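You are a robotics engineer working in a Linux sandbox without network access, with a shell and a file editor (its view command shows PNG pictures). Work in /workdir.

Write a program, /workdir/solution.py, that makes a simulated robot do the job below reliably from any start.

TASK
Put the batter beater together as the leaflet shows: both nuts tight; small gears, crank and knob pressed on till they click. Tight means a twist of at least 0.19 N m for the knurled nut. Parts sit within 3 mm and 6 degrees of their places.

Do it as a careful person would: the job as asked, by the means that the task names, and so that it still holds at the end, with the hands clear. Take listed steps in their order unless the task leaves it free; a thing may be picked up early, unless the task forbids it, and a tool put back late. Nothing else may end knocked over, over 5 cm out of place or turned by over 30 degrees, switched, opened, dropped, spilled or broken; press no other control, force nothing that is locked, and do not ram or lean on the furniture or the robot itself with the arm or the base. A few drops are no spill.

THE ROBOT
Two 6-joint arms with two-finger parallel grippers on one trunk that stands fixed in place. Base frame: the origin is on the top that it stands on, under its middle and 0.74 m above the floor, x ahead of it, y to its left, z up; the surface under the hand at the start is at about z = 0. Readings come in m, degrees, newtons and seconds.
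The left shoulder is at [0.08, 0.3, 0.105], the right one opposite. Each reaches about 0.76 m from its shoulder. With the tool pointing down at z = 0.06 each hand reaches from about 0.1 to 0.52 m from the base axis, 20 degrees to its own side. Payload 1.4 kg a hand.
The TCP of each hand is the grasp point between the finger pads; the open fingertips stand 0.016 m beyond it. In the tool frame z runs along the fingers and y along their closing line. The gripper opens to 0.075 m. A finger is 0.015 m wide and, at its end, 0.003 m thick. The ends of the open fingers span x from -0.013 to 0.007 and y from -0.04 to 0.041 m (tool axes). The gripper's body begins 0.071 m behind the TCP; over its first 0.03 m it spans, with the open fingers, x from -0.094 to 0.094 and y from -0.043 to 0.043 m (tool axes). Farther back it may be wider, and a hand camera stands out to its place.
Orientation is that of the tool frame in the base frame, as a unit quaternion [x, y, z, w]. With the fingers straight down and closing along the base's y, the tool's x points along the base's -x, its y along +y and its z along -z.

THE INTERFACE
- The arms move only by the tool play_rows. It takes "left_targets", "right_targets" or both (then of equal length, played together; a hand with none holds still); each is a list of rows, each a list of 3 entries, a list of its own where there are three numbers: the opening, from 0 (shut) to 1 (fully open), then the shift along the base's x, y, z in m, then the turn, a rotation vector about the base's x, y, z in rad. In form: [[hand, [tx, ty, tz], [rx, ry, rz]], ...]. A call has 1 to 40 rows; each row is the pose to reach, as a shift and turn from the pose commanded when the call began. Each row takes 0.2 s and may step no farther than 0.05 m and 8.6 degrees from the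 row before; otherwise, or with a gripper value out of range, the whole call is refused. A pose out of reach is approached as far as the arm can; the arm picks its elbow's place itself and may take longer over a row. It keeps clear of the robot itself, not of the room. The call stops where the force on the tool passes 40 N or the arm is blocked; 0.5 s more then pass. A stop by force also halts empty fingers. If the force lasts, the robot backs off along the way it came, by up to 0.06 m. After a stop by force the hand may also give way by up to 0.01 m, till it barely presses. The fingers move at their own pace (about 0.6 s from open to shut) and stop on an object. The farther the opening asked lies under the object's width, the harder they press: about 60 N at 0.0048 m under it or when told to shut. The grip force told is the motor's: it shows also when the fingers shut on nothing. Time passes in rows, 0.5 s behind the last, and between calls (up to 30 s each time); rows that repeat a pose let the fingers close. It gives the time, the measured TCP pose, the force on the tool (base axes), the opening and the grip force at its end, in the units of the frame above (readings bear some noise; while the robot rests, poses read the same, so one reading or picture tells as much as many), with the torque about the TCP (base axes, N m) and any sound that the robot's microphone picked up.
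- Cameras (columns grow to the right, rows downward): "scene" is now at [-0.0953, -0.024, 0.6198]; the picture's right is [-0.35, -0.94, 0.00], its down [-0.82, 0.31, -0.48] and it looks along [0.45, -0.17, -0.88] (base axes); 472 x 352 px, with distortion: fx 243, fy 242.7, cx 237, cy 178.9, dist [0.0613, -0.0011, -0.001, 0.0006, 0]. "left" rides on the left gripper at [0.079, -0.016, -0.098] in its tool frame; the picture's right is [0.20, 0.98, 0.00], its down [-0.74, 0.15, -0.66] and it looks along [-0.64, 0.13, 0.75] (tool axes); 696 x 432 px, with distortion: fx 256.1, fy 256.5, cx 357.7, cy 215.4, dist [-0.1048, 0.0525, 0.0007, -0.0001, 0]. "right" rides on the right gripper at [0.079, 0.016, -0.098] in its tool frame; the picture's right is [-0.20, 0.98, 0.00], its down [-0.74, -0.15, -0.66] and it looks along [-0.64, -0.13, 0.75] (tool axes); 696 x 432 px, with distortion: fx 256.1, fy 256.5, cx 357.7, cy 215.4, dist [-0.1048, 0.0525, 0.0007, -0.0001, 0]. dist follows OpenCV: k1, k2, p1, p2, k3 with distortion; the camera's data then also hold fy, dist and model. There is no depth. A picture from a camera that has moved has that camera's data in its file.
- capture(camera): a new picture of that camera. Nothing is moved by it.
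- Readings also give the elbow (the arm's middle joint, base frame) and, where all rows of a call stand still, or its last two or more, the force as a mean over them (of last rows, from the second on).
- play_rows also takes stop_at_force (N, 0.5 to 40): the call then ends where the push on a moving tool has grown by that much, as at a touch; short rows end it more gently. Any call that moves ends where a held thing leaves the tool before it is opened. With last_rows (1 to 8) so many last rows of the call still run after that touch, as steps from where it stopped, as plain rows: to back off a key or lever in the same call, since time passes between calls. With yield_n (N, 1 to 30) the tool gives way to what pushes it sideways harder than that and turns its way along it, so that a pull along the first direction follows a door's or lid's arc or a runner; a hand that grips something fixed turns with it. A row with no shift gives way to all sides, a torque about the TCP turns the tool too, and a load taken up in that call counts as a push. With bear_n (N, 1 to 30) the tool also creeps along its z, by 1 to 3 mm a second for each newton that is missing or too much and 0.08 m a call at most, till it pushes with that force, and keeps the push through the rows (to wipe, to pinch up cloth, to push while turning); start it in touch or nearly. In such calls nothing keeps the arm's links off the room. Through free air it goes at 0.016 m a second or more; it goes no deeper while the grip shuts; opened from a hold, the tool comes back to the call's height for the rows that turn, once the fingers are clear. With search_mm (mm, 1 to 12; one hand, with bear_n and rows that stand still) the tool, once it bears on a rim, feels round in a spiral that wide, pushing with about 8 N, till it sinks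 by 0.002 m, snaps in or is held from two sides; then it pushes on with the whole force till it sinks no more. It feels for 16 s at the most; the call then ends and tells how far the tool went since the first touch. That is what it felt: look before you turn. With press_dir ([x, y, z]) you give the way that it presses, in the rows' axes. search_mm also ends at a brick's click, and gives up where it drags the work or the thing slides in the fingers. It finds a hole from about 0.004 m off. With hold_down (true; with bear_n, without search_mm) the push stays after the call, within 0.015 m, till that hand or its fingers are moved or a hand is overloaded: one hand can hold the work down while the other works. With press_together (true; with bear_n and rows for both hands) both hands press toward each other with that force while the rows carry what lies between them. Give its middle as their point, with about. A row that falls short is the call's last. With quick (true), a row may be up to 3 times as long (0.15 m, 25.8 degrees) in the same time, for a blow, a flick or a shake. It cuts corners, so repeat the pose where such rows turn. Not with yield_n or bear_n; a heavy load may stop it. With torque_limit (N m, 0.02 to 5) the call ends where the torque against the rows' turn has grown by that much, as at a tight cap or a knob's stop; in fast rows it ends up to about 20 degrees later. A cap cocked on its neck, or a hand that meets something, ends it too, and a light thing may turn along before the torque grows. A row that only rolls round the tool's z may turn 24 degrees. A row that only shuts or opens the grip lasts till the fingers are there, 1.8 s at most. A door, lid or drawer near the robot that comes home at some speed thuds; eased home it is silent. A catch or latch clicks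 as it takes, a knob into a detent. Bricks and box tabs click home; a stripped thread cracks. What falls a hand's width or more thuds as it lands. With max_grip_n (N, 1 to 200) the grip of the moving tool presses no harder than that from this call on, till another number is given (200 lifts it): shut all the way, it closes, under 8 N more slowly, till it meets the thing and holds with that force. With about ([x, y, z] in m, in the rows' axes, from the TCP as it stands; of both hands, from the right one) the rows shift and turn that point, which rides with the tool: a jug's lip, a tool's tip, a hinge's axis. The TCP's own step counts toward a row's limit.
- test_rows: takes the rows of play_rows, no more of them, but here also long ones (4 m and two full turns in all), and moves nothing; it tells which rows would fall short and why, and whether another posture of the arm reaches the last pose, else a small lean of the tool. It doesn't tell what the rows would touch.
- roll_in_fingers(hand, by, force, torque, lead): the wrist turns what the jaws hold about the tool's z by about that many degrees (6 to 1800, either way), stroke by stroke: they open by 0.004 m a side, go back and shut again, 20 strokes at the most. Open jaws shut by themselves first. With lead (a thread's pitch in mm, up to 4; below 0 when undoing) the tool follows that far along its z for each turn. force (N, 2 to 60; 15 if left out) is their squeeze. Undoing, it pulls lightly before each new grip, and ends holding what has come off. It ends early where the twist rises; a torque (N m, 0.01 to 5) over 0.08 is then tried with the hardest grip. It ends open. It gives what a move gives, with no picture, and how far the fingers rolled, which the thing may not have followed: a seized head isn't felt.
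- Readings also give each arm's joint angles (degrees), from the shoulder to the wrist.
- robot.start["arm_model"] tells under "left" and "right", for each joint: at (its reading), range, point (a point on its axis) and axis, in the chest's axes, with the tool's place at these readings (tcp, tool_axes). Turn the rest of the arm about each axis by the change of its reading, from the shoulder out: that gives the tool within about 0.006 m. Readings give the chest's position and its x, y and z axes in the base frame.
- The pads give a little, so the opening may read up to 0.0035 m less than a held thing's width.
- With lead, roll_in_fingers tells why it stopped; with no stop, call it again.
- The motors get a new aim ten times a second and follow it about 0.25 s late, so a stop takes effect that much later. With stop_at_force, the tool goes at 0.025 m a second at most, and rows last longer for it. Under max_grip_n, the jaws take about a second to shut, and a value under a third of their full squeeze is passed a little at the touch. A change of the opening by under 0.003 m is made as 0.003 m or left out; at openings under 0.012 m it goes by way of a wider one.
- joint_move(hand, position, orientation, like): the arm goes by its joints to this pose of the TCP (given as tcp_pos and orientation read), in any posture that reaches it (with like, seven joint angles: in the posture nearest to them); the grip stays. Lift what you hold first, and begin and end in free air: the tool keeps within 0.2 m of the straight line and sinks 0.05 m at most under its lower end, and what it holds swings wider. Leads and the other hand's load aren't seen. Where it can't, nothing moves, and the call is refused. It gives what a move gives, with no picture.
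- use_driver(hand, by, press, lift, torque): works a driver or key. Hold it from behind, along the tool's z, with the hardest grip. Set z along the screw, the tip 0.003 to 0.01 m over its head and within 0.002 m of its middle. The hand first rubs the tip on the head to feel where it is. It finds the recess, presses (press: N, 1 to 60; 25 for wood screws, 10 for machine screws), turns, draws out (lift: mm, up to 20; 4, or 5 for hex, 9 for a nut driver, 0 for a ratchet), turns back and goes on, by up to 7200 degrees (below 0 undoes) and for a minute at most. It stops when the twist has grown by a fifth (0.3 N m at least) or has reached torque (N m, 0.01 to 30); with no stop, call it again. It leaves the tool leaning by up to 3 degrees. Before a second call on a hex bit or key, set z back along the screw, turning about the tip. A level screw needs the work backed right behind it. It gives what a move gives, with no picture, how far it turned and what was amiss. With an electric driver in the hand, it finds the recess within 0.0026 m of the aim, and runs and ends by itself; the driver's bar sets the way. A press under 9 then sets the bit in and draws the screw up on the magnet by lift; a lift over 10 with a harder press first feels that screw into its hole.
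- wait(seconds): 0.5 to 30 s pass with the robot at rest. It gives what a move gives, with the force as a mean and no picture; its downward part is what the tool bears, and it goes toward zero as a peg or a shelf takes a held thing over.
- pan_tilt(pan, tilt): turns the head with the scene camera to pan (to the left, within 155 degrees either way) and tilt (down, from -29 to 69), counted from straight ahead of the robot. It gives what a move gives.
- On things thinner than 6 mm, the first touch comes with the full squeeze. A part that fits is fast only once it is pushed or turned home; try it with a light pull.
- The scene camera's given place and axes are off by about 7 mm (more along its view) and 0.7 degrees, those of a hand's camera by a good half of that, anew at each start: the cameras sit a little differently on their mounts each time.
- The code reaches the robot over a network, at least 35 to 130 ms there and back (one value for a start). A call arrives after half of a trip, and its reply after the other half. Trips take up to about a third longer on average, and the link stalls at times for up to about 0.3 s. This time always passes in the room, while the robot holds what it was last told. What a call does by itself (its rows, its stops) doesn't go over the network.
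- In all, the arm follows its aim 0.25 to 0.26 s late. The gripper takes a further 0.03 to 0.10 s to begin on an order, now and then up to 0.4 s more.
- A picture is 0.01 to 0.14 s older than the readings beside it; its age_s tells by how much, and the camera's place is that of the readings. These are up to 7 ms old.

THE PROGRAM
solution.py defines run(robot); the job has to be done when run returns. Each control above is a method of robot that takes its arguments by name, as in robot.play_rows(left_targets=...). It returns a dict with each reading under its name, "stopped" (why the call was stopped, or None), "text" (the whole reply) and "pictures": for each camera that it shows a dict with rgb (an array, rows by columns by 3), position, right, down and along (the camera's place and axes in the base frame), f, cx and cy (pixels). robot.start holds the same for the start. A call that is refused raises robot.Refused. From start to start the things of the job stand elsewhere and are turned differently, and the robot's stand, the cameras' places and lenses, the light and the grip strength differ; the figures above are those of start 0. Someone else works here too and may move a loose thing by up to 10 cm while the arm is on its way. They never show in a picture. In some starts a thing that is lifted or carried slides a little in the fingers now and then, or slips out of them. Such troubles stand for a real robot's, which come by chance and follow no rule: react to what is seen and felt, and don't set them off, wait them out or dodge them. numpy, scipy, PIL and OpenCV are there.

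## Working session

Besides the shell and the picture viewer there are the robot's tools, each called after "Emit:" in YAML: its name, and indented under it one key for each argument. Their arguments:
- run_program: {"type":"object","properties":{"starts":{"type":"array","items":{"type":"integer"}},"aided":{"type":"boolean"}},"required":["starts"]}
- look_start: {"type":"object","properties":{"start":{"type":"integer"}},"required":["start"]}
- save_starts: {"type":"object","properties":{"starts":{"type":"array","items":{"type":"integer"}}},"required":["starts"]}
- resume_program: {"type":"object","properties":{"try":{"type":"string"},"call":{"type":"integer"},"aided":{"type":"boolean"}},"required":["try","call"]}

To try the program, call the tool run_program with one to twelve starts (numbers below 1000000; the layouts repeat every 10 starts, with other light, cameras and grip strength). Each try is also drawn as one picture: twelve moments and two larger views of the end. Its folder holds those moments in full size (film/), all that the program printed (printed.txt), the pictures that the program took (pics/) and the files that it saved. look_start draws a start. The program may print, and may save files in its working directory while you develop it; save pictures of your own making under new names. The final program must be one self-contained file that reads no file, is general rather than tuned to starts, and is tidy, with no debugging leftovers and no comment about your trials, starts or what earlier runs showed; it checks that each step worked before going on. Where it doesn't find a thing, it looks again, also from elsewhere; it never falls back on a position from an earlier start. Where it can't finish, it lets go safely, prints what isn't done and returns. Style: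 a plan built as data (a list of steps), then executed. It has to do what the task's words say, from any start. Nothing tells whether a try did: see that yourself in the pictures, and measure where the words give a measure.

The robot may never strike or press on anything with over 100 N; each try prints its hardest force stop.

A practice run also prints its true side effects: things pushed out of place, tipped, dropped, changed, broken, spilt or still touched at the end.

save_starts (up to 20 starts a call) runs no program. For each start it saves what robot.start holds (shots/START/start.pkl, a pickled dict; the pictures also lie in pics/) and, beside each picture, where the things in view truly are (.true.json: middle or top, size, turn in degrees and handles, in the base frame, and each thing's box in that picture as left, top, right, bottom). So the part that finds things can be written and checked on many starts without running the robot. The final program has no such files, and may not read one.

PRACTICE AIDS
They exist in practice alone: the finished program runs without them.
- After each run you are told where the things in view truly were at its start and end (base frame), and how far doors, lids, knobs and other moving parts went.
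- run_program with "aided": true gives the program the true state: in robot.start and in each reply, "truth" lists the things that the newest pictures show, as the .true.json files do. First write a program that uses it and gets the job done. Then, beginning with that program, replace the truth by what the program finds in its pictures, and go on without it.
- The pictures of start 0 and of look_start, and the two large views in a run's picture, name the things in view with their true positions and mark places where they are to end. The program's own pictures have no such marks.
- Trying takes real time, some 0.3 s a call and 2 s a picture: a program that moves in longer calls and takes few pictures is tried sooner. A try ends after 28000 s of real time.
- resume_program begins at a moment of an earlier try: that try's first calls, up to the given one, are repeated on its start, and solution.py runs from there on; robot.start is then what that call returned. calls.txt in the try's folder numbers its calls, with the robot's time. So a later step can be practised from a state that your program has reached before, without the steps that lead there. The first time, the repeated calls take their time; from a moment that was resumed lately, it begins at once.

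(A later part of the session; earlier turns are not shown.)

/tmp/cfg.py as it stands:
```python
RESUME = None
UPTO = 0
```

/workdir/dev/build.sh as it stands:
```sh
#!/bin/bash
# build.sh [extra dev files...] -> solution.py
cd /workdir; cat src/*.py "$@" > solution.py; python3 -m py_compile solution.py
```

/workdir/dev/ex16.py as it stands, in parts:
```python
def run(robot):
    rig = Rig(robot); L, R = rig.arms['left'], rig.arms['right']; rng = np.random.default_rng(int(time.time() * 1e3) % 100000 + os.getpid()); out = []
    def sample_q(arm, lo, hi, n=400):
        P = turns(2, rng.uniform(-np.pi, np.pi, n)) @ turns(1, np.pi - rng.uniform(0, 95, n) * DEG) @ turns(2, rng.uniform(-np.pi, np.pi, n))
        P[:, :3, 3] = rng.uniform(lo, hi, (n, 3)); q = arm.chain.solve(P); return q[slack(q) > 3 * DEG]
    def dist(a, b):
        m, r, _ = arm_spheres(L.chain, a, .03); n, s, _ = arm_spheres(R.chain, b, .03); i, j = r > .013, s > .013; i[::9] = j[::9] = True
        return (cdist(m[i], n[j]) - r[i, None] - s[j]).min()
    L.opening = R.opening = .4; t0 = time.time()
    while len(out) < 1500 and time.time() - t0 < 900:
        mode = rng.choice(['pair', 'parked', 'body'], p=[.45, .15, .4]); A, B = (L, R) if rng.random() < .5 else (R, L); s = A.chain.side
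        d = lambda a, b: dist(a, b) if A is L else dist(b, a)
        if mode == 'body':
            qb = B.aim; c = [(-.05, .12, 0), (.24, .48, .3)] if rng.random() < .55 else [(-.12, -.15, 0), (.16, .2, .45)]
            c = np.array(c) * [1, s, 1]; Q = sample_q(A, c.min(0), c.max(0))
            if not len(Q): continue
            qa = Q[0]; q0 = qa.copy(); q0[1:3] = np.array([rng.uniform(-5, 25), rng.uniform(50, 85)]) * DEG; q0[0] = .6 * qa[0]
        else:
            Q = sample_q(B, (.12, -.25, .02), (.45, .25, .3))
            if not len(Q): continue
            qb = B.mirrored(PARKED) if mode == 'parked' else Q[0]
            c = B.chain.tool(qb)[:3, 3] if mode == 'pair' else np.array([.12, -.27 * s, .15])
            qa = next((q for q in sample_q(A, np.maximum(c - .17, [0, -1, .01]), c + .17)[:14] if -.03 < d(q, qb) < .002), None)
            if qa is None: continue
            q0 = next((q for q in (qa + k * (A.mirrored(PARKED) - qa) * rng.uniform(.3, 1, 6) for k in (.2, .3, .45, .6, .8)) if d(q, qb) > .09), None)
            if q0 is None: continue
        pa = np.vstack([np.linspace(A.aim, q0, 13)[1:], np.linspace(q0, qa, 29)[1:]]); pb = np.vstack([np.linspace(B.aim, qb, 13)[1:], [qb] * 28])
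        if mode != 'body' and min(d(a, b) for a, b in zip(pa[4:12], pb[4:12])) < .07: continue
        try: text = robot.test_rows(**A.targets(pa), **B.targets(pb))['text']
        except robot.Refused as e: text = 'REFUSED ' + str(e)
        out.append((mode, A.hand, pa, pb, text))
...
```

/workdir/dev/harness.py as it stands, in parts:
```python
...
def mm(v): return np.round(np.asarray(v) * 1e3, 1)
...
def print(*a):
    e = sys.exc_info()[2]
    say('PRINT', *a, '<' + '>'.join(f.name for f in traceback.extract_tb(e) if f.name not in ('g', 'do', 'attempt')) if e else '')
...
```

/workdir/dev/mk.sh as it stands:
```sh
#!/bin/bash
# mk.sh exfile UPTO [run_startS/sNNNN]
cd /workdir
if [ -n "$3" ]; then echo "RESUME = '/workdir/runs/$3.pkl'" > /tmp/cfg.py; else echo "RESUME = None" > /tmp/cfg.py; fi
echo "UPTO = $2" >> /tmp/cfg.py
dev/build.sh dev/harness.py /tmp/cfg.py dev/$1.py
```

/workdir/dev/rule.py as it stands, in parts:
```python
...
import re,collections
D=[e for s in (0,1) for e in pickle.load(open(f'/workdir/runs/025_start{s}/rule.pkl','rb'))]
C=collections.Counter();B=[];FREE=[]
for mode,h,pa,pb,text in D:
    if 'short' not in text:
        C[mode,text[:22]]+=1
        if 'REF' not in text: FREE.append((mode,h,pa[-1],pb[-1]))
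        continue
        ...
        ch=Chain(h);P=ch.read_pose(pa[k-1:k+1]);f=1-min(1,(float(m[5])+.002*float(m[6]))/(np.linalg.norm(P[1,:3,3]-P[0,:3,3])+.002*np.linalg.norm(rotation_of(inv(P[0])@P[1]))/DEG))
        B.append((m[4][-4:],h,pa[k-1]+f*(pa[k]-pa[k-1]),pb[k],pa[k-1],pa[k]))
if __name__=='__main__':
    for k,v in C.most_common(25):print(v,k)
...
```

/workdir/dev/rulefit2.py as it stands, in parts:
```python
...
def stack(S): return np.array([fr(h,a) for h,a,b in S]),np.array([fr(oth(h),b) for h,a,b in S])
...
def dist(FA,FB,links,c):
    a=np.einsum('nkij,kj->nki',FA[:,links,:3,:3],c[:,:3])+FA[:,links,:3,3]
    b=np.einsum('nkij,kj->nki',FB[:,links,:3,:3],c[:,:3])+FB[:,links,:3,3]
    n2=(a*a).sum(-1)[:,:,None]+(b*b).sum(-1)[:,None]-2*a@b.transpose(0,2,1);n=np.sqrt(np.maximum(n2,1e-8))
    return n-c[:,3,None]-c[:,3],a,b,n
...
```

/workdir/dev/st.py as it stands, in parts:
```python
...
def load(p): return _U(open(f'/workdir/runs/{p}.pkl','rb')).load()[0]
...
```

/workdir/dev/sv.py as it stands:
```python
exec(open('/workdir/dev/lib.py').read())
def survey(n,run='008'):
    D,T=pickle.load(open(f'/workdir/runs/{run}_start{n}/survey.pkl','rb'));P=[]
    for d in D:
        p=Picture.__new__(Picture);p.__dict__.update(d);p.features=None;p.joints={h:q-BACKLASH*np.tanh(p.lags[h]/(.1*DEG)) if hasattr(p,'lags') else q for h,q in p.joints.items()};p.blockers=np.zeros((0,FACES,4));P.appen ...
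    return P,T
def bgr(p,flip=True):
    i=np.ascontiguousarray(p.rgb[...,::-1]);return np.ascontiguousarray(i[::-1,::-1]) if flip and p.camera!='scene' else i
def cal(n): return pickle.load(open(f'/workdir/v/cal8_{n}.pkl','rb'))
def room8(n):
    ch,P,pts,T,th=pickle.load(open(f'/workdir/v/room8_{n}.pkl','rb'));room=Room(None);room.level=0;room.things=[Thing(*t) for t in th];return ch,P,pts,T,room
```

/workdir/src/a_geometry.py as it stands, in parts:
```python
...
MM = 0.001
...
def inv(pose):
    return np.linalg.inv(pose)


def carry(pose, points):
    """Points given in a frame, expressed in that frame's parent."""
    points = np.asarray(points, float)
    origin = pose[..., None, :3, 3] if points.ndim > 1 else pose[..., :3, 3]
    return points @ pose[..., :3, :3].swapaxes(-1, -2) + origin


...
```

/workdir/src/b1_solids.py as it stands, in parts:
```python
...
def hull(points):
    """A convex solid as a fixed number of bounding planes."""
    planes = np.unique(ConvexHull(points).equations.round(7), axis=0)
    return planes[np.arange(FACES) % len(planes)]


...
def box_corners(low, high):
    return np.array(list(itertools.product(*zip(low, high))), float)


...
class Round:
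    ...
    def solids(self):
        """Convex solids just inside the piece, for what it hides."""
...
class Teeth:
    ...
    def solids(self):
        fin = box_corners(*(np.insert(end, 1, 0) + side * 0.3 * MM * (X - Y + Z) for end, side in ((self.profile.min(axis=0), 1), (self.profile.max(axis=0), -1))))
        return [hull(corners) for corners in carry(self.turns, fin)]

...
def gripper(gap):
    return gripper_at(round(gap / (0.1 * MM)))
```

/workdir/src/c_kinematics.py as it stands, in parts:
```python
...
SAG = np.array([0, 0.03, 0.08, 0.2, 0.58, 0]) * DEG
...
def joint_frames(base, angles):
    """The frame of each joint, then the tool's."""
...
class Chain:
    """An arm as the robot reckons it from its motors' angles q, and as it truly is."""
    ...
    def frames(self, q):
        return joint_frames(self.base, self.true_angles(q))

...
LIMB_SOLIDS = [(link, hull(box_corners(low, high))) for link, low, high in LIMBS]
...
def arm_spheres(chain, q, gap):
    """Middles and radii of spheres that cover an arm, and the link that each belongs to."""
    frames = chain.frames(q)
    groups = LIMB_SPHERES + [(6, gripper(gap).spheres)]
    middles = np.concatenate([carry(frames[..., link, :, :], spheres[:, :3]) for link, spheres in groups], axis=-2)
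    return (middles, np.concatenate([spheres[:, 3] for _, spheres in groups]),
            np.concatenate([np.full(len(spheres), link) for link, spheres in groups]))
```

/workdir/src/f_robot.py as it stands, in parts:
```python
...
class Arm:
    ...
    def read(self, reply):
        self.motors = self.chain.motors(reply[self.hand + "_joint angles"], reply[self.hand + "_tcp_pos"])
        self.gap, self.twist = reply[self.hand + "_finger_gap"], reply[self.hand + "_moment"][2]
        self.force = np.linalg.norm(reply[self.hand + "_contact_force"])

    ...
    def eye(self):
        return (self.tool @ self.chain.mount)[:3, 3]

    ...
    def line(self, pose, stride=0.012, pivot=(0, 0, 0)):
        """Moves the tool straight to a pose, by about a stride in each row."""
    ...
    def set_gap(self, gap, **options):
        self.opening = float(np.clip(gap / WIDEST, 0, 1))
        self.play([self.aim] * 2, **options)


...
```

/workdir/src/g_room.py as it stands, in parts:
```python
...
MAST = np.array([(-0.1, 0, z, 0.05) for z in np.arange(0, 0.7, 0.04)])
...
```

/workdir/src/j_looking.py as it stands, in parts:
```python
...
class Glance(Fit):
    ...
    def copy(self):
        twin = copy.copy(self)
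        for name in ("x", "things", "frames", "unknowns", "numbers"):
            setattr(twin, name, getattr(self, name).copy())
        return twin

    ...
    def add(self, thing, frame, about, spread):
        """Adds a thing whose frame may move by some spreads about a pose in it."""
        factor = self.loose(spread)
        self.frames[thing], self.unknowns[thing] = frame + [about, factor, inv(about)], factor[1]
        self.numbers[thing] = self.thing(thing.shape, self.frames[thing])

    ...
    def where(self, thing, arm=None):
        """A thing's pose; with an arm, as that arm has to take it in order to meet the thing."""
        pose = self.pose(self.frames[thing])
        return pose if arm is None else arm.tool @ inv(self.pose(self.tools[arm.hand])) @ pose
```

```bash
cd /workdir; sed -i 's/F\([AB]\)\[:,links,:3,3\]/F\1[:,links][...,:3,3]/g' dev/rulefit2.py; time dev/py dev/rulefit2.py
```

```text
[[   0.   -21.5  -29.   -64.5   44.4   10. ]
 [   1.    -9.9   -2.     3.    56.    55. ]
 [   1.   -11.6    0.1   80.4   37.7   30. ]
 [   1.    -1.    -0.1  131.1   37.8   57. ]
 [   1.    -2.8   -1.1  195.5   42.6   40. ]
 [   1.    -4.6   -0.4  261.4   59.    49. ]
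 [   2.   -50.4  -30.8   22.6   54.    81. ]
 [   2.   -46.4   29.2   23.6   55.6   70. ]
 [   2.   -54.    -0.1  182.7   39.4   31. ]
 [   2.   -66.6   -0.3  238.7   45.4   50. ]
 [   3.   -68.2    1.3   45.9   29.4  120. ]
 [   3.   -68.8   -0.8   76.9   34.1  556. ]
 [   3.     1.5    0.5    8.8   49.7  204. ]
 [   6.   -43.5   -2.8 -152.8   32.7  103. ]
 [   6.   -51.8   -1.4 -183.1   27.6   48. ]
 [   6.   -78.3   22.8 -130.2    2.1    9. ]
 [   6.   -44.7    3.2  -81.     3.1    7. ]
 [   6.    -7.6   58.8  -45.3   11.1   91. ]
 [   6.     0.2   41.7   14.6    5.    97. ]
 [   6.    94.8  -18.1 -110.3    9.9   97. ]
 [   6.    81.9   39.6 -110.8    3.3   65. ]
 [   6.   -84.2   55.5  -56.2   12.4  183. ]
 [   6.   -81.8  -52.1  -56.9   14.3  201. ]
 [   6.   -96.4   -0.6  -81.6    5.5   33. ]
 [   6.    -0.5  -38.9    3.3   12.5  179. ]]
[-19.5 -11.4  -5.   -2.4   0.2   2.8   5.8  16.1  44.2]
[-17.6 -11.9  -6.5  -3.3  -0.3   3.3   7.7  25.6  45.4]
prev [-19.3 -10.2  -4.3   1.9   9.5] next [-12.3  -4.8   2.6  15.2  39.6]
real	0m18.949s
user	0m17.795s
sys	0m0.865s
```

```bash
cd /workdir; cat > dev/rule2.py <<'EOF'
from rule import *
T=collections.defaultdict(list)
def info(c,q,l,m,i):
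    return mm(carry(inv(c.frames(q)[l[i]]),m[i]))
for why,h,qa,qb,*_ in B:
    a,b=Chain(h),Chain('left' if h=='right' else 'right')
    for c in (a,b):c.sag=0*SAG
    m,r,l=arm_spheres(a,qa,.075)
    if why==' arm':
        n,s,k=arm_spheres(b,qb,.075);d=cdist(m,n)-r[:,None]-s;i,j=np.unravel_index(d.argmin(),d.shape);T[tuple(sorted((int(l[i]),int(k[j]))))].append(d.min())
    else:
        d=cdist(m[l>2],m[l<2])-r[l>2,None]-r[l<2];i,j=np.unravel_index(d.argmin(),d.shape)
        e=(cdist(m[l>0],MAST[:,:3])-r[l>0,None]-MAST[:,3]).min()
        if e<d.min():T[(9,9)].append(e)
        else:T[(10+int(l[l<2][j]),int(l[l>2][i]))].append(d.min())
for k in sorted(T):print(k,len(T[k]),mm(np.percentile(T[k],[0,10,50,90,100])))
EOF
time dev/py dev/rule2.py; sed -n 1,40p src/b1_solids.py
```

```text
(0, 6) 8 [-7.6 -7.5  8.3 12.6 12.9]
(1, 3) 66 [-23.5 -13.   -1.5  27.   39.8]
(1, 6) 227 [-23.7 -12.1   2.2  24.3  50.6]
(2, 2) 1 [19.7 19.7 19.7 19.7 19.7]
(2, 3) 50 [-10.4  -0.   28.7  40.4  44.4]
(2, 6) 47 [-6.1 -0.3 25.7 43.4 51.4]
(3, 3) 76 [-10.4  -5.8   2.3   9.2  18.5]
(3, 6) 300 [-30.5  -5.4   2.5  13.9  25.2]
(6, 6) 458 [-43.2 -26.3 -15.8   1.4  21.4]
(9, 9) 359 [-62.1 -23.6  15.9  84.9 172.3]
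(10, 6) 111 [-39.9 -12.6   8.4  41.6  55.7]
(11, 3) 1 [41.1 41.1 41.1 41.1 41.1]
(11, 6) 203 [-46.4 -18.1   0.6  24.5 140.3]


# ---------------------------------------------------------------- solid models

FACES = 20


def hull(points):
    """A convex solid as a fixed number of bounding planes."""
    planes = np.unique(ConvexHull(points).equations.round(7), axis=0)
    return planes[np.arange(FACES) % len(planes)]


def hidden(eye, points, solids):
    """Which points lie behind one of the convex solids."""
    if not len(solids) or not len(points):
        return np.zeros(len(points), bool)
    planes = solids.reshape(-1, 4).astype(np.float32)
    rays = points - eye
    rays = (rays - 0.4 * MM * unit(rays)).astype(np.float32)
    slope = planes[:, :3] @ rays.T + np.float32(1e-12)
    reach = (-(planes[:, :3] @ eye + planes[:, 3]).astype(np.float32)[:, None] / slope).reshape(len(solids), FACES, -1)
    slope = slope.reshape(reach.shape)
    enter = np.where(slope < 0, reach, 0).max(axis=1)
    leave = np.where(slope > 0, reach, 1).min(axis=1)
    return (np.maximum(enter, 0) < np.minimum(leave, 1)).any(axis=0)


def moved_solids(solids, pose):
    return solids @ inv(pose)


def box_corners(low, high):
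    return np.array(list(itertools.product(*zip(low, high))), float)


def thinned(points, cell):
    """One of the points for each cell of a grid."""
    return points[np.unique((points / cell).round(), axis=0, return_index=True)[1]]

real	0m3.544s
user	0m3.239s
sys	0m0.213s
```

```bash
cd /workdir; python3 - <<'EOF'
s=open('dev/ex16.py').read()
s=s.replace("L.opening = R.opening = .4; t0 = time.time()","L.set_gap(.02); R.set_gap(.02); t0 = time.time()")
s=s.replace("p=[.45, .15, .4]","p=[.25, .25, .5]").replace("[(-.05, .12, 0), (.24, .48, .3)] if rng.random() < .55 else [(-.12, -.15, 0), (.16, .2, .45)]","[(.02, .15, 0), (.22, .45, .12)] if rng.random() < .5 else [(-.05, -.15, 0), (.2, .2, .4)]")
s=s.replace("np.array([.12, -.27 * s, .15])","np.array([.12, -.27 * s, .03])").replace("-.03 < d(q, qb) < .002","-.04 < d(q, qb) < .0")
open('dev/ex17.py','w').write(s)
EOF
dev/mk.sh ex17 0
```

```text
(no output)
```

Emit:
run_program:
  starts: [0,1]
  aided: true

```text
start 0: the program ran to its end; ended at 144 s after 1502 calls; force stops 0; side effects: none; picture: runs/026_start0/film.png
truly, at the start (base frame, m): beater stand middle [0.264, -0.14, 0.082], turned -18.0 degrees; beating pot middle [0.246, 0.104, 0.043], turned -92.0 degrees; gear bridge middle [0.432, 0.105, 0.029], turned -90.0 degrees; drive gear middle [0.395, -0.526, 0.023], turned -6.0 degrees; gear cover middle [0.508, 0.105, 0.021], turned -90.0 degrees; wire beater middle [0.314, -0.292, 0.065], turned 141.0 degrees; spacer sleeve middle [0.175, -0.394, 0.011], turned -179.0 degrees; wire beater middle [0.491, -0.085, 0.057], turned 42.0 degrees; spacer sleeve middle [0.242, -0.447, 0.019], turned 54.0 degrees; crank arm middle [0.282, -0.569, 0.009], turned 34.0 degrees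; crank knob middle [0.503, -0.505, 0.012], turned -98.0 degrees; small gear middle [0.36, 0.044, 0.009], turned 173.0 degrees; knurled nut middle [0.417, -0.375, 0.014], turned -174.0 degrees; small gear middle [0.189, -0.276, 0.009], turned 15.0 degrees; knurled nut middle [0.545, -0.412, 0.006], turned -141.0 degrees; short divider middle [0.288, -0.652, 0.051], turned 0.0 degrees
truly, at the end (base frame, m): beater stand middle [0.264, -0.14, 0.082], turned -18.0 degrees; beating pot middle [0.246, 0.104, 0.043], turned -92.0 degrees; gear bridge middle [0.432, 0.105, 0.029], turned -90.0 degrees; drive gear middle [0.395, -0.526, 0.023], turned -6.0 degrees; gear cover middle [0.508, 0.105, 0.021], turned -90.0 degrees; wire beater middle [0.314, -0.292, 0.065], turned 141.0 degrees; spacer sleeve middle [0.175, -0.394, 0.011], turned -179.0 degrees; wire beater middle [0.491, -0.085, 0.057], turned 42.0 degrees; spacer sleeve middle [0.242, -0.447, 0.019], turned 54.0 degrees; crank arm middle [0.282, -0.569, 0.009], turned 34.0 degrees; crank knob middle [0.503, -0.505, 0.012], turned -98.0 degrees; small gear middle [0.36, 0.044, 0.009], turned 173.0 degrees; knurled nut middle [0.417, -0.375, 0.014], turned -174.0 degrees; small gear middle [0.189, -0.276, 0.009], turned 15.0 degrees; knurled nut middle [0.545, -0.412, 0.006], turned -141.0 degrees; short divider middle [0.288, -0.652, 0.051], turned 0.0 degrees
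1500 right hand would fall short: row 37, 38, 39, 40 (row 37: the arm would meet the other arm; short by 0.008 m and 1.0 degrees; another posture of the arm reaches the last pose)

start 1: the program ran to its end; ended at 139 s after 1502 calls; force stops 0; side effects: none; picture: runs/026_start1/film.png
truly, at the start (base frame, m): beater stand middle [0.319, -0.069, 0.082], turned -88.0 degrees; beating pot middle [0.271, 0.236, 0.043], turned -119.0 degrees; gear bridge middle [0.432, 0.155, 0.029], turned -90.0 degrees; drive gear middle [0.488, -0.143, 0.023], turned -82.0 degrees; gear cover middle [0.508, 0.155, 0.021], turned -90.0 degrees; wire beater middle [0.359, -0.479, 0.057], turned -35.0 degrees; spacer sleeve middle [0.496, -0.01, 0.011], turned -13.0 degrees; wire beater middle [0.49, -0.48, 0.057], turned -90.0 degrees; spacer sleeve middle [0.461, -0.022, 0.011], turned 178.0 degrees; crank arm middle [0.299, -0.283, 0.017], turned 18.0 degrees; crank knob middle [0.273, -0.392, 0.02], turned 3.0 degrees; small gear middle [0.193, -0.224, 0.009], turned 82.0 degrees; knurled nut middle [0.431, -0.487, 0.006], turned 161.0 degrees; small gear middle [0.154, -0.032, 0.009], turned -40.0 degrees; knurled nut middle [0.202, -0.364, 0.006], turned 43.0 degrees; short divider middle [0.288, -0.602, 0.051], turned 0.0 degrees
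truly, at the end (base frame, m): beater stand middle [0.319, -0.069, 0.082], turned -88.0 degrees; beating pot middle [0.271, 0.236, 0.043], turned -119.0 degrees; gear bridge middle [0.432, 0.155, 0.029], turned -90.0 degrees; drive gear middle [0.488, -0.143, 0.023], turned -82.0 degrees; gear cover middle [0.508, 0.155, 0.021], turned -90.0 degrees; wire beater middle [0.359, -0.479, 0.057], turned -35.0 degrees; spacer sleeve middle [0.496, -0.01, 0.011], turned -13.0 degrees; wire beater middle [0.49, -0.48, 0.057], turned -90.0 degrees; spacer sleeve middle [0.461, -0.022, 0.011], turned 178.0 degrees; crank arm middle [0.299, -0.283, 0.017], turned 18.0 degrees; crank knob middle [0.273, -0.392, 0.02], turned 3.0 degrees; small gear middle [0.193, -0.224, 0.009], turned 82.0 degrees; knurled nut middle [0.431, -0.487, 0.006], turned 161.0 degrees; small gear middle [0.154, -0.032, 0.009], turned -40.0 degrees; knurled nut middle [0.202, -0.364, 0.006], turned 43.0 degrees; short divider middle [0.288, -0.602, 0.051], turned 0.0 degrees
1500 every row is in reach
```

```bash
cd /workdir; python3 - <<'EOF'
s=open('dev/rule.py').read()
s=s.replace("D=[e for s in (0,1) for e in pickle.load(open(f'/workdir/runs/025_start{s}/rule.pkl','rb'))]","D=[(*e,g) for r,g in (('025',.075),('026',.02)) for s in (0,1) for e in pickle.load(open(f'/workdir/runs/{r}_start{s}/rule.pkl','rb'))]")
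s=s.replace("for mode,h,pa,pb,text in D:","for mode,h,pa,pb,text,gap in D:").replace("FREE.append((mode,h,pa[-1],pb[-1]))","FREE.append((mode,h,pa[-1],pb[-1],gap))").replace("pb[k],pa[k-1],pa[k]))","pb[k],pa[k-1],pa[k],gap))")
open('dev/rule.py','w').write(s)
EOF
cat > dev/rule3.py <<'EOF'
from rule import *
oth=lambda h:'left' if h=='right' else 'right'
fr=lambda h,q:joint_frames(Chain(h).read_base,q)
import rulefit2x as R
links,c=pickle.load(open('/tmp/sph.pkl','rb'))
for g in (.075,.02):
    S=[(h,a,b) for w,h,a,b,p,n,gg in B if w==' arm' and gg==g];FA,FB=R.stack(S)
    d=R.dist(FA,FB,links,c)[0];e=d.min((1,2));k=d.reshape(len(d),-1).argmin(1);fing=np.isin(k//len(links),[17,18,21,22,24])|np.isin(k%len(links),[17,18,21,22,24])
    for s in (fing,~fing):print(g,s.sum(),mm(np.percentile(e[s],[0,1,10,25,50,75,90,99,100])))
EOF
sed -n '1,4p;8,11p' dev/rulefit2.py > dev/rulefit2x.py; sed -i '4a def stack(S): return np.array([fr(h,a) for h,a,b in S]),np.array([fr(oth(h),b) for h,a,b in S])' dev/rulefit2x.py; sed -n 9,13p dev/rulefit2.py >/dev/null; python3 - <<'EOF'
s=open('/workdir/dev/rulefit2.py').read().split('\n')
i=[k for k,l in enumerate(s) if l.startswith('def dist')][0]
open('/workdir/dev/rulefit2x.py','w').write('\n'.join(s[:5]+s[i:i+5])+'\n')
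EOF
dev/py dev/rule3.py
```

```text
0.075 697 [-19.5 -11.   -5.   -2.4   0.4   3.5   6.7  20.4  44.2]
0.075 536 [-17.6 -11.6  -5.9  -2.8  -0.4   2.3   5.1  18.3  45.4]
0.02 483 [-36.5 -31.6 -22.3 -15.3  -7.    0.1   5.8  17.2  28.9]
0.02 577 [-40.  -11.4  -6.1  -3.4  -0.5   2.1   5.1  13.7  20.8]
```

```bash
cd /workdir; cat > dev/rule4.py <<'EOF'
from rule import *
lo=np.array([-.25,0,-.02]);cell=.005;V=np.zeros((100,96,104),bool)
poses=[(h,a,g) for w,h,a,b,p,n,g in B]+[(h,a,g) for m,h,a,b,g in FREE]
def pts(sol,lo_,hi_):
    P=np.stack(np.meshgrid(*[np.arange(a,b,.004) for a,b in zip(lo_,hi_)],indexing='ij'),-1).reshape(-1,3)
    ins=np.zeros(len(P),bool)
    for s in sol: ins|=(P@s[:,:3].T+s[:,3]).max(1)<0
    return P[ins]
H={g:pts(list(gripper(g).solids[2:])+[hull(box_corners((-.08,-.03,-.2),(-.01,.03,-.07))),hull(box_corners((-.09,-.04,-.1),(.0,.04,-.07)))],(-.1,-.07,-.2),(.02,.07,.02)) for g in (.075,.02)}
L3=pts([s for l,s in LIMB_SOLIDS if l==3],(-.1,-.05,-.05),(.05,.05,.12))
for h,q,g in poses:
    F=joint_frames(Chain(h).read_base,q);P=np.vstack([carry(F[6],H[g]),carry(F[3],L3)]);P[:,1]=abs(P[:,1])
    I=((P-lo)/cell).astype(int);I=I[(I>=0).all(1)&(I<V.shape).all(1)];V[tuple(I.T)]=True
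ims=[]
for z in (.01,.03,.05,.07,.09,.11,.13,.16,.2,.25,.3,.4):
    im=cv2.resize(np.uint8(V[:,:,int((z-lo[2])/cell)]*200),None,fx=3,fy=3,interpolation=0)[::-1];im=np.dstack([im]*3).copy()
    for x in np.arange(-.2,.25,.05):cv2.line(im,(0,int(300-(x+.25)*600)),(288,int(300-(x+.25)*600)),(0,0,255) if abs(x)<.01 else (90,60,0))
    for y in np.arange(0,.48,.05):cv2.line(im,(int(y*600),0),(int(y*600),300),(0,0,255) if abs(y-.3)<.01 else (90,60,0))
    cv2.putText(im,f'z{z}',(3,14),0,.5,(0,255,255));ims.append(im)
cv2.imwrite('v/a.jpg',np.vstack([np.hstack(ims[k:k+4]) for k in (0,4,8)]))
EOF
time dev/py dev/rule4.py
```

```text
real	0m10.668s
user	0m10.562s
sys	0m0.104s
```

View /workdir/v/a.jpg

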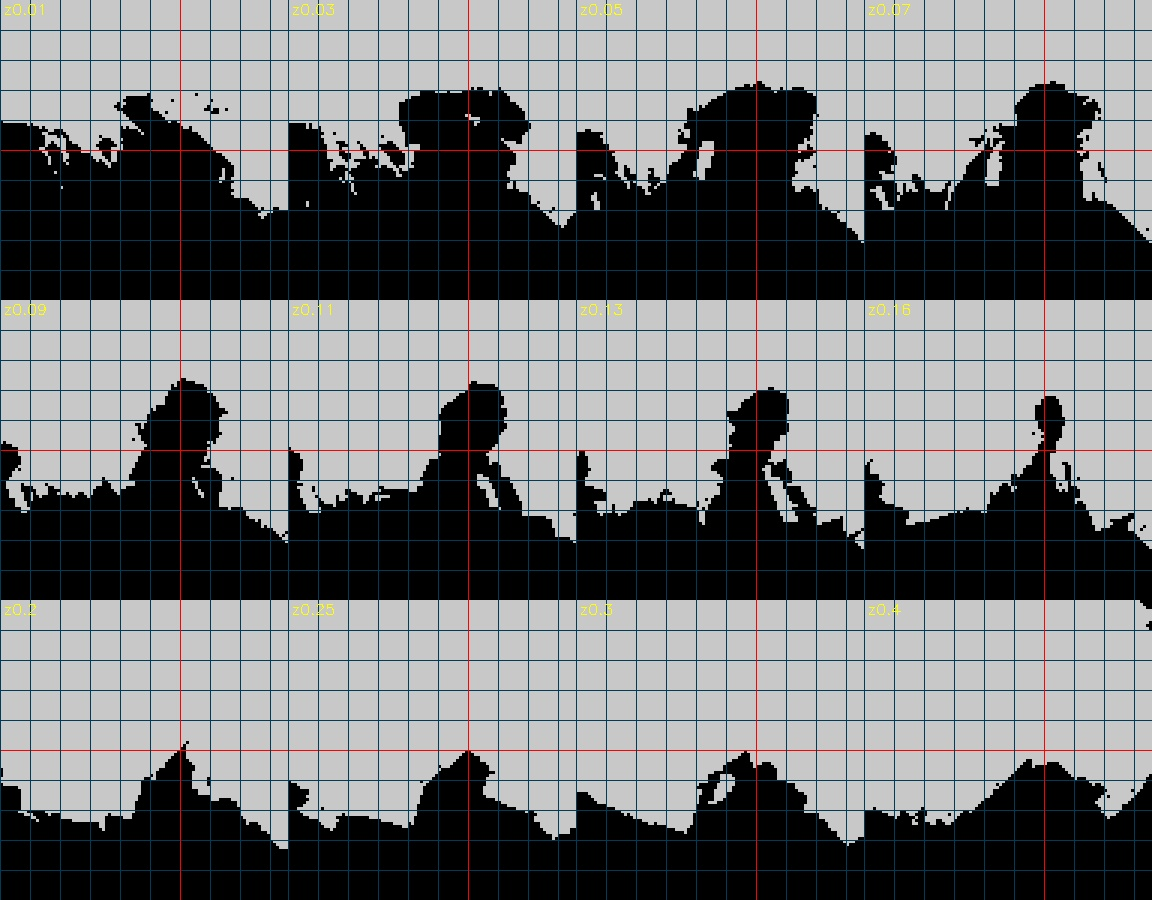

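```bash
cd /workdir; cat > dev/rulefit3.py <<'EOF'
from rule import *
import sys
oth=lambda h:'left' if h=='right' else 'right'
fr=lambda h,q:np.concatenate([joint_frames(Chain(h).read_base,q),[Chain(h).read_base,np.eye(4)]])
S=[(h,a,b,g,{' arm':0,'body':1}[w]) for w,h,a,b,p,n,g in B]+[(h,a,b,g,2) for m,h,a,b,g in FREE]
FA=np.array([fr(h,a) for h,a,b,*_ in S]);FB=np.array([fr(oth(h),b) for h,a,b,*_ in S]);GAP=np.array([s[3] for s in S]);WHY=np.array([s[4] for s in S]);SIDE=np.array([1 if s[0]=='left' else -1 for s in S])
# sphere: link, x,y,z,r, mode (0 single on y=0, 1 pair +-y, 2 finger pair, 3 camera (y by side))
def expand(links,mode):
    src=np.r_[np.arange(len(links)),np.nonzero((mode==1)|(mode==2))[0]];sg=np.r_[np.ones(len(links)),-np.ones(len(src)-len(links))]
    return src,sg
def place(F,side,gap,links,mode,c):
    src,sg=expand(links,mode);s=sg*np.where(mode[src]==3,side[:,None],1)*(mode[src]>0)
    p=np.broadcast_to(c[src,:3],(len(F),len(src),3)).copy();p[...,1]=s*(p[...,1]+(mode[src]==2)*gap[:,None]/2)
    R=F[:,links[src]];return np.einsum('nkij,nkj->nki',R[...,:3,:3],p)+R[...,:3,3],R[...,:3,:3],s
def evaluate(I,links,mode,c):
    src,_=expand(links,mode);l=links[src];r=c[src,3]
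    a,Ra,sa=place(FA[I],SIDE[I],GAP[I],links,mode,c);b,Rb,sb=place(FB[I],-SIDE[I],GAP[I],links,mode,c)
    ab=np.concatenate([a,b],1);n=np.sqrt(np.maximum((a*a).sum(-1)[:,:,None]+(ab*ab).sum(-1)[:,None]-2*a@ab.transpose(0,2,1),1e-8));d=n-r[:,None]-np.r_[r,r]
    mv=l<7;own=((l[:,None]==6)|(l[:,None]==3))&(l<2)|(mv&(l>1))[:,None]&(l>=7);body=np.c_[own,mv[:,None]&(l==7)];arm=np.c_[0*own>0,mv[:,None]&(l<8)]
    ok=np.where((WHY[I]==0)[:,None,None],arm,np.where((WHY[I]==1)[:,None,None],body,arm|body))
    return np.where(ok,d,1),np.where(arm|body,d,1),a,ab,n,Ra,Rb,sa,sb,src
def fit(links,mode,c,idx,iters=900):
    m=v=0*c;c=c.copy();rng=np.random.default_rng(0)
    for it in range(iters):
        I=rng.choice(idx,500);T=.005*(.1)**(it/iters);d,dall,a,ab,n,Ra,Rb,sa,sb,src=evaluate(I,links,mode,c);g=0
        for dd,sign in ((d,WHY[I]<2),(dall,None)):
            lo=dd.min((1,2));w=np.exp(-np.minimum((dd-lo[:,None,None])/T,30));w/=w.sum((1,2),keepdims=True)
            e=np.minimum(lo,0) if sign is None else np.maximum(lo,0)*sign
            g=g+np.tanh(e/.004)[:,None,None]*w*(1 if sign is None else 1.5)
        u=g/n;K=len(src);ga=a*u.sum(2)[...,None]-u@ab;gab=ab*u.sum(1)[...,None]-u.transpose(0,2,1)@a;ga=ga+gab[:,:K];gb=gab[:,K:]
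        pa=np.einsum('nkij,nki->nkj',Ra,ga);pb=np.einsum('nkij,nki->nkj',Rb,gb);pa[...,1]*=sa;pb[...,1]*=sb;gr=g.sum((0,1));G=np.c_[(pa+pb).sum(0),-g.sum((0,2))-gr[:K]-gr[K:]]
        gc=np.zeros_like(c);np.add.at(gc,src,G)
        m=.9*m+.1*gc;v=.99*v+.01*gc**2;c-=.001*(1-it/iters)*m/(np.sqrt(v/(1-.99**(it+1)))+.3)
    return c
def report(links,mode,c):
    out=[evaluate(I,links,mode,c) for I in np.array_split(np.arange(len(S)),12)];e=np.concatenate([o[0].min((1,2)) for o in out]);src=out[0][-1];K=len(src)
    k=np.concatenate([o[0].reshape(len(o[0]),-1).argmin(1) for o in out])[WHY<2];n=np.bincount(np.r_[src[k//(2*K)],src[k%K]],minlength=len(links))
    print(np.c_[links,mm(c),mode,n].astype(int).tolist())
    for w in (0,1,2):print(w,mm(np.percentile(e[WHY==w],[0,1,10,25,50,75,90,99,100])))
    return e,np.c_[src[k//(2*K)],src[k%K]]
if __name__=='__main__':
    init=[(0,20,0,0,50,0),(1,0,10,0,45,1),(1,-10,0,70,38,0),(1,0,0,115,38,0),(1,0,0,160,38,0),(1,0,0,205,40,0),(1,0,10,262,50,1),(2,-50,25,23,52,1),(2,-55,0,90,40,0),(2,-55,0,140,40,0),(2,-55,0,185,40,0),(2,-62,5,240,42,1),
    (3,-68,0,46,30,0),(3,-68,0,77,34,0),(3,0,0,8,48,0),(6,-44,0,-183,32,0),(6,-44,0,-150,34,0),(6,-44,0,-115,34,0),(6,-75,20,-85,20,1),(6,-15,20,-85,20,1),(6,-70,12,-57,14,2),(6,-5,14,-50,14,2),(6,-35,8,-35,14,2),(6,-10,4,-10,10,2),(6,0,2,12,6,2),(6,82,16,-105,20,3),(6,40,8,-125,18,3),(6,10,0,-130,18,3),
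    (7,0,0,-50,50,0),(7,0,50,-85,40,1),(7,10,85,-85,30,1),(8,0,0,100,40,0),(8,0,0,40,40,0),(8,-100,0,200,40,0),(8,-100,0,300,40,0),(8,-100,0,400,40,0),(8,-100,0,130,40,0)]
    init=np.array(init,float);links=init[:,0].astype(int);mode=init[:,5].astype(int);c=fit(links,mode,init[:,1:5]*MM,np.arange(len(S)))
    pickle.dump((links,mode,c),open('/tmp/sph3.pkl','wb'));report(links,mode,c)
EOF
time dev/py dev/rulefit3.py
```

```text
[[0, 14, 0, 0, 50, 0, 135], [1, -12, 2, -8, 54, 1, 329], [1, 2, 0, 42, 42, 0, 248], [1, -1, 0, 101, 37, 0, 197], [1, 0, 0, 152, 36, 0, 86], [1, -2, 0, 215, 46, 0, 117], [1, -3, 12, 261, 46, 1, 84], [2, -50, 35, 23, 50, 1, 255], [2, -64, 0, 79, 42, 0, 10], [2, -60, 0, 144, 35, 0, 26], [2, -56, 0, 202, 40, 0, 42], [2, -61, -1, 242, 48, 1, 273], [3, -69, 0, 54, 32, 0, 351], [3, -70, 0, 77, 33, 0, 880], [3, -1, 0, 14, 47, 0, 181], [6, -45, 0, -174, 31, 0, 175], [6, -45, 0, -154, 32, 0, 127], [6, -27, 0, -142, 15, 0, 14], [6, -99, 19, -88, 2, 1, 122], [6, -25, 41, -80, 2, 1, 59], [6, -86, 18, -57, 10, 2, 681], [6, 3, 19, -49, 8, 2, 350], [6, -43, 15, -33, 7, 2, 213], [6, -10, 0, 12, 4, 2, 241], [6, 4, 2, 10, 5, 2, 491], [6, 87, -19, -109, 14, 3, 772], [6, 17, -10, -112, 7, 3, 34], [6, 0, 31, -103, 1, 3, 15], [7, -1, 0, -43, 49, 0, 58], [7, 0, 90, -63, 27, 1, 181], [7, 18, 73, -65, 28, 1, 212], [8, -23, 0, 142, 28, 0, 113], [8, -3, 0, 51, 51, 0, 138], [8, -54, 0, 203, 35, 0, 170], [8, -90, 0, 281, 44, 0, 146], [8, -114, 0, 387, 38, 0, 46], [8, -104, 0, 121, 11, 0, 0]]
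0 [-18.7  -9.8  -4.8  -2.4  -0.3   1.5   3.8   8.9  22.2]
1 [-17.6 -11.9  -5.7  -3.1  -0.4   2.1   4.6  11.2  17.2]
2 [-19.3  -8.8   0.4   6.2  21.   54.1  85.  148.1 171.8]
real	1m25.117s
user	1m22.826s
sys	0m1.863s
```

```bash
cd /workdir; sed -n 40,60p src/b1_solids.py; cat dev/plan1.py dev/plan2.py; cat dev/ed.py; ls v/*.pkl
```

```text
def fill(low, high):
    """Spheres, as rows of middle and radius, that about fill a box."""
    low, high = np.array(low), np.array(high)
    radius = (high - low).min() / 2
    counts = 1 + np.ceil((high - low - 2 * radius) / (1.4 * radius) - 0.01).astype(int)
    grid = [np.linspace(a + radius, b - radius, count) for a, b, count in zip(low, high, counts)]
    return np.array([(*middle, 1.15 * radius) for middle in itertools.product(*grid)])


class Round:
    """An upright piece, given in mm: a profile of (radius, height) swept round a point or a rectangle.

    The kind "hole" only has rims, "wall" is a thin shell, and "room" takes up space without an outline.
    Corners of the profile that are named in unseen make no edge in a picture.
    """

    def __init__(self, profile, at=(0, 0), half=(0, 0), kind="solid", unseen=()):
        self.profile, self.unseen = np.array(profile, float) * MM, unseen
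        self.at, self.half, self.kind = np.array(at) * MM, np.array(half) * MM, kind
exec(open('/workdir/dev/sv.py').read())
class FakeRobot:
    Refused=Exception
    def __init__(s,n): s.start=pickle.load(open(f'/workdir/shots/{n}/start.pkl','rb'))
def scene(n):
    ch,th,c,T=pickle.load(open(f'/workdir/v/scene_{n}.pkl','rb'));rig=Rig(FakeRobot(n))
    for h,a in rig.arms.items():
        a.chain=rig.chains[h]=ch[h];a.aim=a.motors=a.mirrored([-60,-35,105,75,0,0])
    room=Room(rig);room.level=0;room.far_side=.72;room.things=[Thing(*t) for t in th];c[abs(c[:,2]-.017)<1e-6,2]=.008;room.clutter=c;return rig,room
SEQ=[('pot',0,14.5,82),('beater',32.5,17.5,56),('beater',-32.5,17.5,56),('bridge',0,111.7,52.6),('small gear',32.5,120,11),('small gear',-32.5,120,11),('drive gear',0,119.7,14.5),('sleeve',92.2,119.7,44.6),('sleeve',-92.2,119.7,44.6),('cover',0,140.5,24),('nut',92.2,160,5),('nut',-92.2,160,5),('crank',0,155.5,9),('knob',58,166.6,19)]
if __name__=='__main__':
  print({k:(len(p.grasps),int(min(g.pitch for g in p.grasps)/DEG),int(max(g.pitch for g in p.grasps)/DEG)) for k,p in PARTS.items()})
  for n in map(int,sys.argv[1:]):
    rig,room=scene(n);S=room.first('stand').pose;out=[];t0=time.time()
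    for kind,x,z,tr in SEQ:
        seat=S@shift(x*MM,0,z*MM);c=[t for t in room.things if t.kind==kind and t.base is None]
        if not c: continue
        th=c[0];o=kind[:3]
        for k in range(3):
            w=plan_carry(room,th,seat,tr*MM,'press' if kind in('small gear','crank','knob') else 'screw' if kind=='nut' else None)
            o+=f" {w.arm.hand[0]}{w.cost:.1f}p{w.grasp.pitch/DEG:.0f}w{w.grasp.width*1e3:.0f}"
            if w.last: break
            th.pose=w.end;o+='>'
        th.pose=seat;th.base=1;out.append(o)
    print(n,f'{time.time()-t0:.0f}s',' | '.join(out),flush=True)
__name__='x';exec(open('/workdir/dev/plan1.py').read())
for arg in sys.argv[1:]:
    n,want=arg.split(':');want,_,nth=want.partition('#');nth=int(nth or 0);rig,room=scene(int(n));S=room.first('stand').pose
    for kind,x,z,tr in SEQ:
        seat=S@shift(x*MM,0,z*MM);c=[t for t in room.things if t.kind==kind and t.base is None]
        if not c: continue
        th=c[0]
        if kind.startswith(want):
            nth-=1
            if nth<0:break
        th.pose=seat;th.base=1
    part=PARTS[kind];print('==',arg,th.middle,th.pose[:3,2])
    for arm in rig.arms.values():
        sp=room.space(arm,[th],alone=True)
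        for nm,pose,rs in(('pick',th.pose,ABOVE),('seat',seat,tr*MM+HOVER)):
            c=station_costs(sp,part,pose,rs,nm=='seat').min(0);d={}
            for g,v in zip(part.grasps,c):
                if np.isfinite(v):k=(round(g.width*1e3),round(g.pitch/DEG));d[k]=min(d.get(k,99),v)
            q=arm.chain.solve(part.tools(pose));ok=slack(q)>2*DEG;m=sp.margins(q[ok],part.grasps[0].width+.006)
            print(arm.hand[0],nm,ok.sum(),(m.min(0).max()*1e3).round(1) if ok.any() else '',' '.join(f'{k[0]}/{k[1]}:{v:.1f}' for k,v in sorted(d.items()))[:420])
def sub(path, old, new, n=1):
    path='/workdir/src/'+path if '/' not in path else path
    s=open(path).read(); assert s.count(old)>=1,(path,old); assert n==0 or s.count(old)==1,('many',path,old); open(path,'w').write(s.replace(old,new))
v/S_004_start0.pkl
v/S_004_start3.pkl
v/anch0.pkl
v/anch3.pkl
v/ba_004_start0.pkl
v/ba_004_start3.pkl
v/cal8_0.pkl
v/cal8_1.pkl
v/cal8_2.pkl
v/cal8_3.pkl
v/cal8_4.pkl
v/cal8_5.pkl
v/cal8_6.pkl
v/cal8_7.pkl
v/cal8_8.pkl
v/cal8_9.pkl
v/cal_004_start0.pkl
v/cal_004_start3.pkl
v/fit0.pkl
v/gauge0.pkl
v/gauge1.pkl
v/gauge2.pkl
v/gauge3.pkl
v/gauge4.pkl
v/gauge5.pkl
v/gauge6.pkl
v/gauge7.pkl
v/gauge8.pkl
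v/gauge9.pkl
v/gearset.pkl
v/handeye.pkl
v/room8_0.pkl
v/room8_1.pkl
v/room8_2.pkl
v/room8_3.pkl
v/room8_4.pkl
v/room8_5.pkl
v/room8_6.pkl
v/room8_7.pkl
v/room8_8.pkl
v/room8_9.pkl
v/scene_0.pkl
v/scene_1.pkl
v/scene_2.pkl
v/scene_3.pkl
v/scene_4.pkl
v/scene_5.pkl
v/scene_6.pkl
v/scene_7.pkl
v/scene_8.pkl
v/scene_9.pkl
v/set0.pkl
v/tracks_004_start0.pkl
v/tracks_004_start3.pkl
```

```bash
cd /workdir; cat dev/st.py dev/rp.py; for s in 10 11 12 13 14 15 16 17 18 19; do echo $s $(ls runs/024_start$s/s*.pkl 2>/dev/null| xargs -n1 basename | tr '\n' ' '); done; grep -n "LIMB\|MAST\|ARMS_APART\|bulk(\|alone\|\.apart\|\.robot" src/*.py | grep -v "rig.robot\|self.robot.Ref"
```

```text
# load a saved state offline: from st import *; job=load('018_start0/s0185')
import sys,glob,pickle,numpy as np,time
G={'__name__':'<run_path>'}
src=''.join(open(f).read() for f in sorted(glob.glob('/workdir/src/*.py')))
exec(compile(src,'src','exec'),G); globals().update({k:v for k,v in G.items() if k!='__name__'})
np.set_printoptions(precision=2, suppress=True, linewidth=200)
class _U(pickle.Unpickler):
    def persistent_load(self, p):
        return None if p[0]=='robot' else SHAPES[p[1]] if p[0]=='shape' else G[p[1]] if p[0]=='class' else next(s for s in PLAN if s.name==p[1])
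def load(p): return _U(open(f'/workdir/runs/{p}.pkl','rb')).load()[0]
def rec(r): return pickle.load(open(f'/workdir/runs/{r}/rec.pkl','rb'))
def mm(v): return np.round(np.asarray(v)*1e3,1)
def dev6(P): return f'{mm(P[:3,3])} {np.round(rotation_of(P)/DEG,1)}'
def nearest(job,arm,q=None):
    mid,rad,links=arm_spheres(arm.chain,arm.q if q is None else q,arm.gap); out=[]
    for t in job.room.things:
        if t.grip is None:
            d,i=cKDTree(t.cloud).query(mid); k=np.argmin(d-rad); out.append((mm(d[k]-rad[k]),t.kind,links[k],mm(carry(inv(arm.tool),mid[k])),mm(carry(inv(t.pose),t.cloud[i[k]]))))
    return sorted(out,key=lambda o:o[0])[:3]
# replay helpers: pictures of a run with joints; from rp import *
from st import *
import json,re,cv2,os
class Run:
    def __init__(s,run):
        s.run=run;s.dir=f'/workdir/runs/{run}';s.R=rec(run)
        caps=[int(l.split()[0]) for l in open(s.dir+'/calls.txt') if 'capture' in l]
        files=sorted((f for f in glob.glob(s.dir+'/pics/*.png') if '/000_' not in f),key=lambda f:int(os.path.basename(f).split('_')[0]))
        s.files=dict(zip(caps,files));s.states=sorted(int(f[-8:-4]) for f in glob.glob(s.dir+'/s[0-9]*.pkl'))
        s.log=open(s.dir+'/log.txt').read().splitlines()
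    def job(s,call):
        return load(f'{s.run}/s{max(c for c in s.states if c<=call):04d}')
    def set(s,job,call):
        for h,arm in job.rig.arms.items():
            r=[r for r in s.R if r[0]<=call and r[1]==h][-1];arm.motors,arm.aim,arm.gap=r[6],r[4][-1],r[7]
    def pic(s,job,call):
        s.set(job,call);f=s.files[call];d=json.load(open(f[:-4]+'.json'));d['rgb']=cv2.imread(f)[...,::-1];cam=f.split('_')[-1][:-4];p=Picture(cam,d)
        if cam in HANDS:
            arm=job.rig.arms[cam]
            arm.motors=joint_angles(arm.chain.read_base,shift(-arm.camera_drift)@p.pose@inv(arm.chain.read_mount));p.pose=arm.tool@arm.chain.mount
        p.joints={h:a.q for h,a in job.rig.arms.items()};p.gaps={h:a.gap for h,a in job.rig.arms.items()};p.blockers=robot_solids(job.rig.chains,p)
        return p
    def pics(s,job,call):
        return [s.pic(job,c) for c in ((call-1,call) if call-1 in s.files else (call,))]
def crop(p,point,half=0.018,size=400,marks=()):
    c=p.project(point);h=half*256/np.linalg.norm(carry(inv(p.pose),point));k=size/(2*h);x0,y0=c-h
    i=cv2.warpAffine(np.ascontiguousarray(p.rgb[...,::-1]),np.array([[k,0,-x0*k],[0,k,-y0*k]]),(size,size),flags=cv2.INTER_CUBIC)
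    i=cv2.normalize(i,None,0,255,cv2.NORM_MINMAX)
    for px,col in marks:
        for q in px: cv2.circle(i,tuple(int(v) for v in (q-[x0,y0])*k*16),14,col,-1,cv2.LINE_AA,4)
    return np.ascontiguousarray(i[::-1,::-1])
def marks(fit,p,numbers):
    v=fit.views;fit.views=[w for w in v if w[0] is p];t=[(t['pixels'],(0,255,0)) for t in fit.trace(numbers)];fit.views=v;return t
def sheet(ims,cols,name):
    ims=ims+[0*ims[0]]*(-len(ims)%cols);cv2.imwrite(f'/workdir/v/{name}.jpg',np.vstack([np.hstack(ims[k:k+cols]) for k in range(0,len(ims),cols)]))
def label(i,t): cv2.putText(i,t,(3,14),0,.5,(0,255,255),1);return i
10 s0058.pkl s0096.pkl s0132.pkl s0170.pkl s0205.pkl s0277.pkl s0311.pkl s0347.pkl s0380.pkl s0410.pkl s0445.pkl s0586.pkl s0780.pkl s0839.pkl s0875.pkl
11 s0058.pkl s0167.pkl
12 s0058.pkl s0089.pkl s0123.pkl s0161.pkl s0192.pkl s0229.pkl s0275.pkl s0308.pkl s0339.pkl s0371.pkl s0408.pkl s0577.pkl s0613.pkl
13 s0058.pkl s0100.pkl s0154.pkl s0198.pkl s0237.pkl s0270.pkl s1021.pkl
14 s0058.pkl s0099.pkl s0134.pkl s0169.pkl s0203.pkl s0604.pkl s1382.pkl
15 s0058.pkl s0097.pkl s0130.pkl s0618.pkl
16 s0058.pkl s0098.pkl s0129.pkl s0197.pkl s0239.pkl s0304.pkl s0339.pkl s0378.pkl s0418.pkl s0458.pkl s0494.pkl s0660.pkl s0856.pkl s0944.pkl s1686.pkl
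17 s0058.pkl s0092.pkl s0125.pkl s0158.pkl s0193.pkl s0230.pkl s0272.pkl s0302.pkl s0335.pkl s0365.pkl s0399.pkl s0580.pkl s0754.pkl s0796.pkl s0855.pkl
18 s0058.pkl s0099.pkl s0133.pkl s0173.pkl s0208.pkl s0247.pkl s0765.pkl
19 s0058.pkl s0089.pkl s0123.pkl s0161.pkl s0199.pkl s0370.pkl s0622.pkl s0661.pkl s0703.pkl s0741.pkl s0782.pkl s0974.pkl s1142.pkl s1382.pkl
src/c_kinematics.py:18:LIMBS = ((0, (-0.04, -0.04, -0.105), (0.055, 0.04, 0.04)), (1, (-0.036, -0.05, -0.03), (0.036, 0.05, 0.1)),
src/c_kinematics.py:121:LIMB_SOLIDS = [(link, hull(box_corners(low, high))) for link, low, high in LIMBS]
src/c_kinematics.py:122:LIMB_SPHERES = [(link, fill(low, high)) for link, low, high in LIMBS]
src/c_kinematics.py:133:        solids += [moved_solids(solid, frames[link]) for link, solid in LIMB_SOLIDS]
src/c_kinematics.py:142:    groups = LIMB_SPHERES + [(6, gripper(gap).spheres)]
src/f_robot.py:130:        """The joint vector in which the shoulder alone has brought a point of the tool's frame to a height."""
src/f_robot.py:144:        """Hovers so that the shoulder alone can bring the tool down to a pose.
src/f_robot.py:159:        """Lowers a point of the tool's frame to a height by the shoulder alone."""
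src/f_robot.py:190:        self.robot, self.heard = robot, ""
src/f_robot.py:196:            reply = getattr(self.robot, control)(**arguments)
src/g_room.py:5:MAST = np.array([(-0.1, 0, z, 0.05) for z in np.arange(0, 0.7, 0.04)])
src/g_room.py:6:ARMS_APART = 0.025
src/g_room.py:85:    def space(self, arm, without=(), besides=None, alone=False):
src/g_room.py:90:        return Space(self, arm, np.vstack(clouds), None if alone else bulk(other, other.q))
src/g_room.py:93:def bulk(arm, q):
src/g_room.py:108:        self.robot, self.apart = MAST if other is None else np.vstack([MAST, other]), ARMS_APART
src/g_room.py:121:        others = self.robot
src/g_room.py:132:        wide = np.min([folded.min(axis=(1, 2)), (apart - radii[coarse]).min(axis=1) - self.apart, nearest.min(axis=1)], axis=0)
src/i_planning.py:172:    costs = {arm: seat_costs(room.space(arm, [thing], alone=True), step, thing.pose) for arm in room.rig.arms.values()}
src/i_planning.py:179:    spaces = {arm: room.space(arm, [thing], alone=True) for arm in arms}
src/k_job.py:48:        for space.apart, goal in itertools.product(ARMS_APART * np.arange(1, 4), goals):
src/k_job.py:147:            space.robot = np.vstack([space.robot] + [bulk(arm, q) for q in sweep if slack(q) > 0])
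src/k_job.py:223:        space = self.room.space(arm, [thing], alone=True)
```

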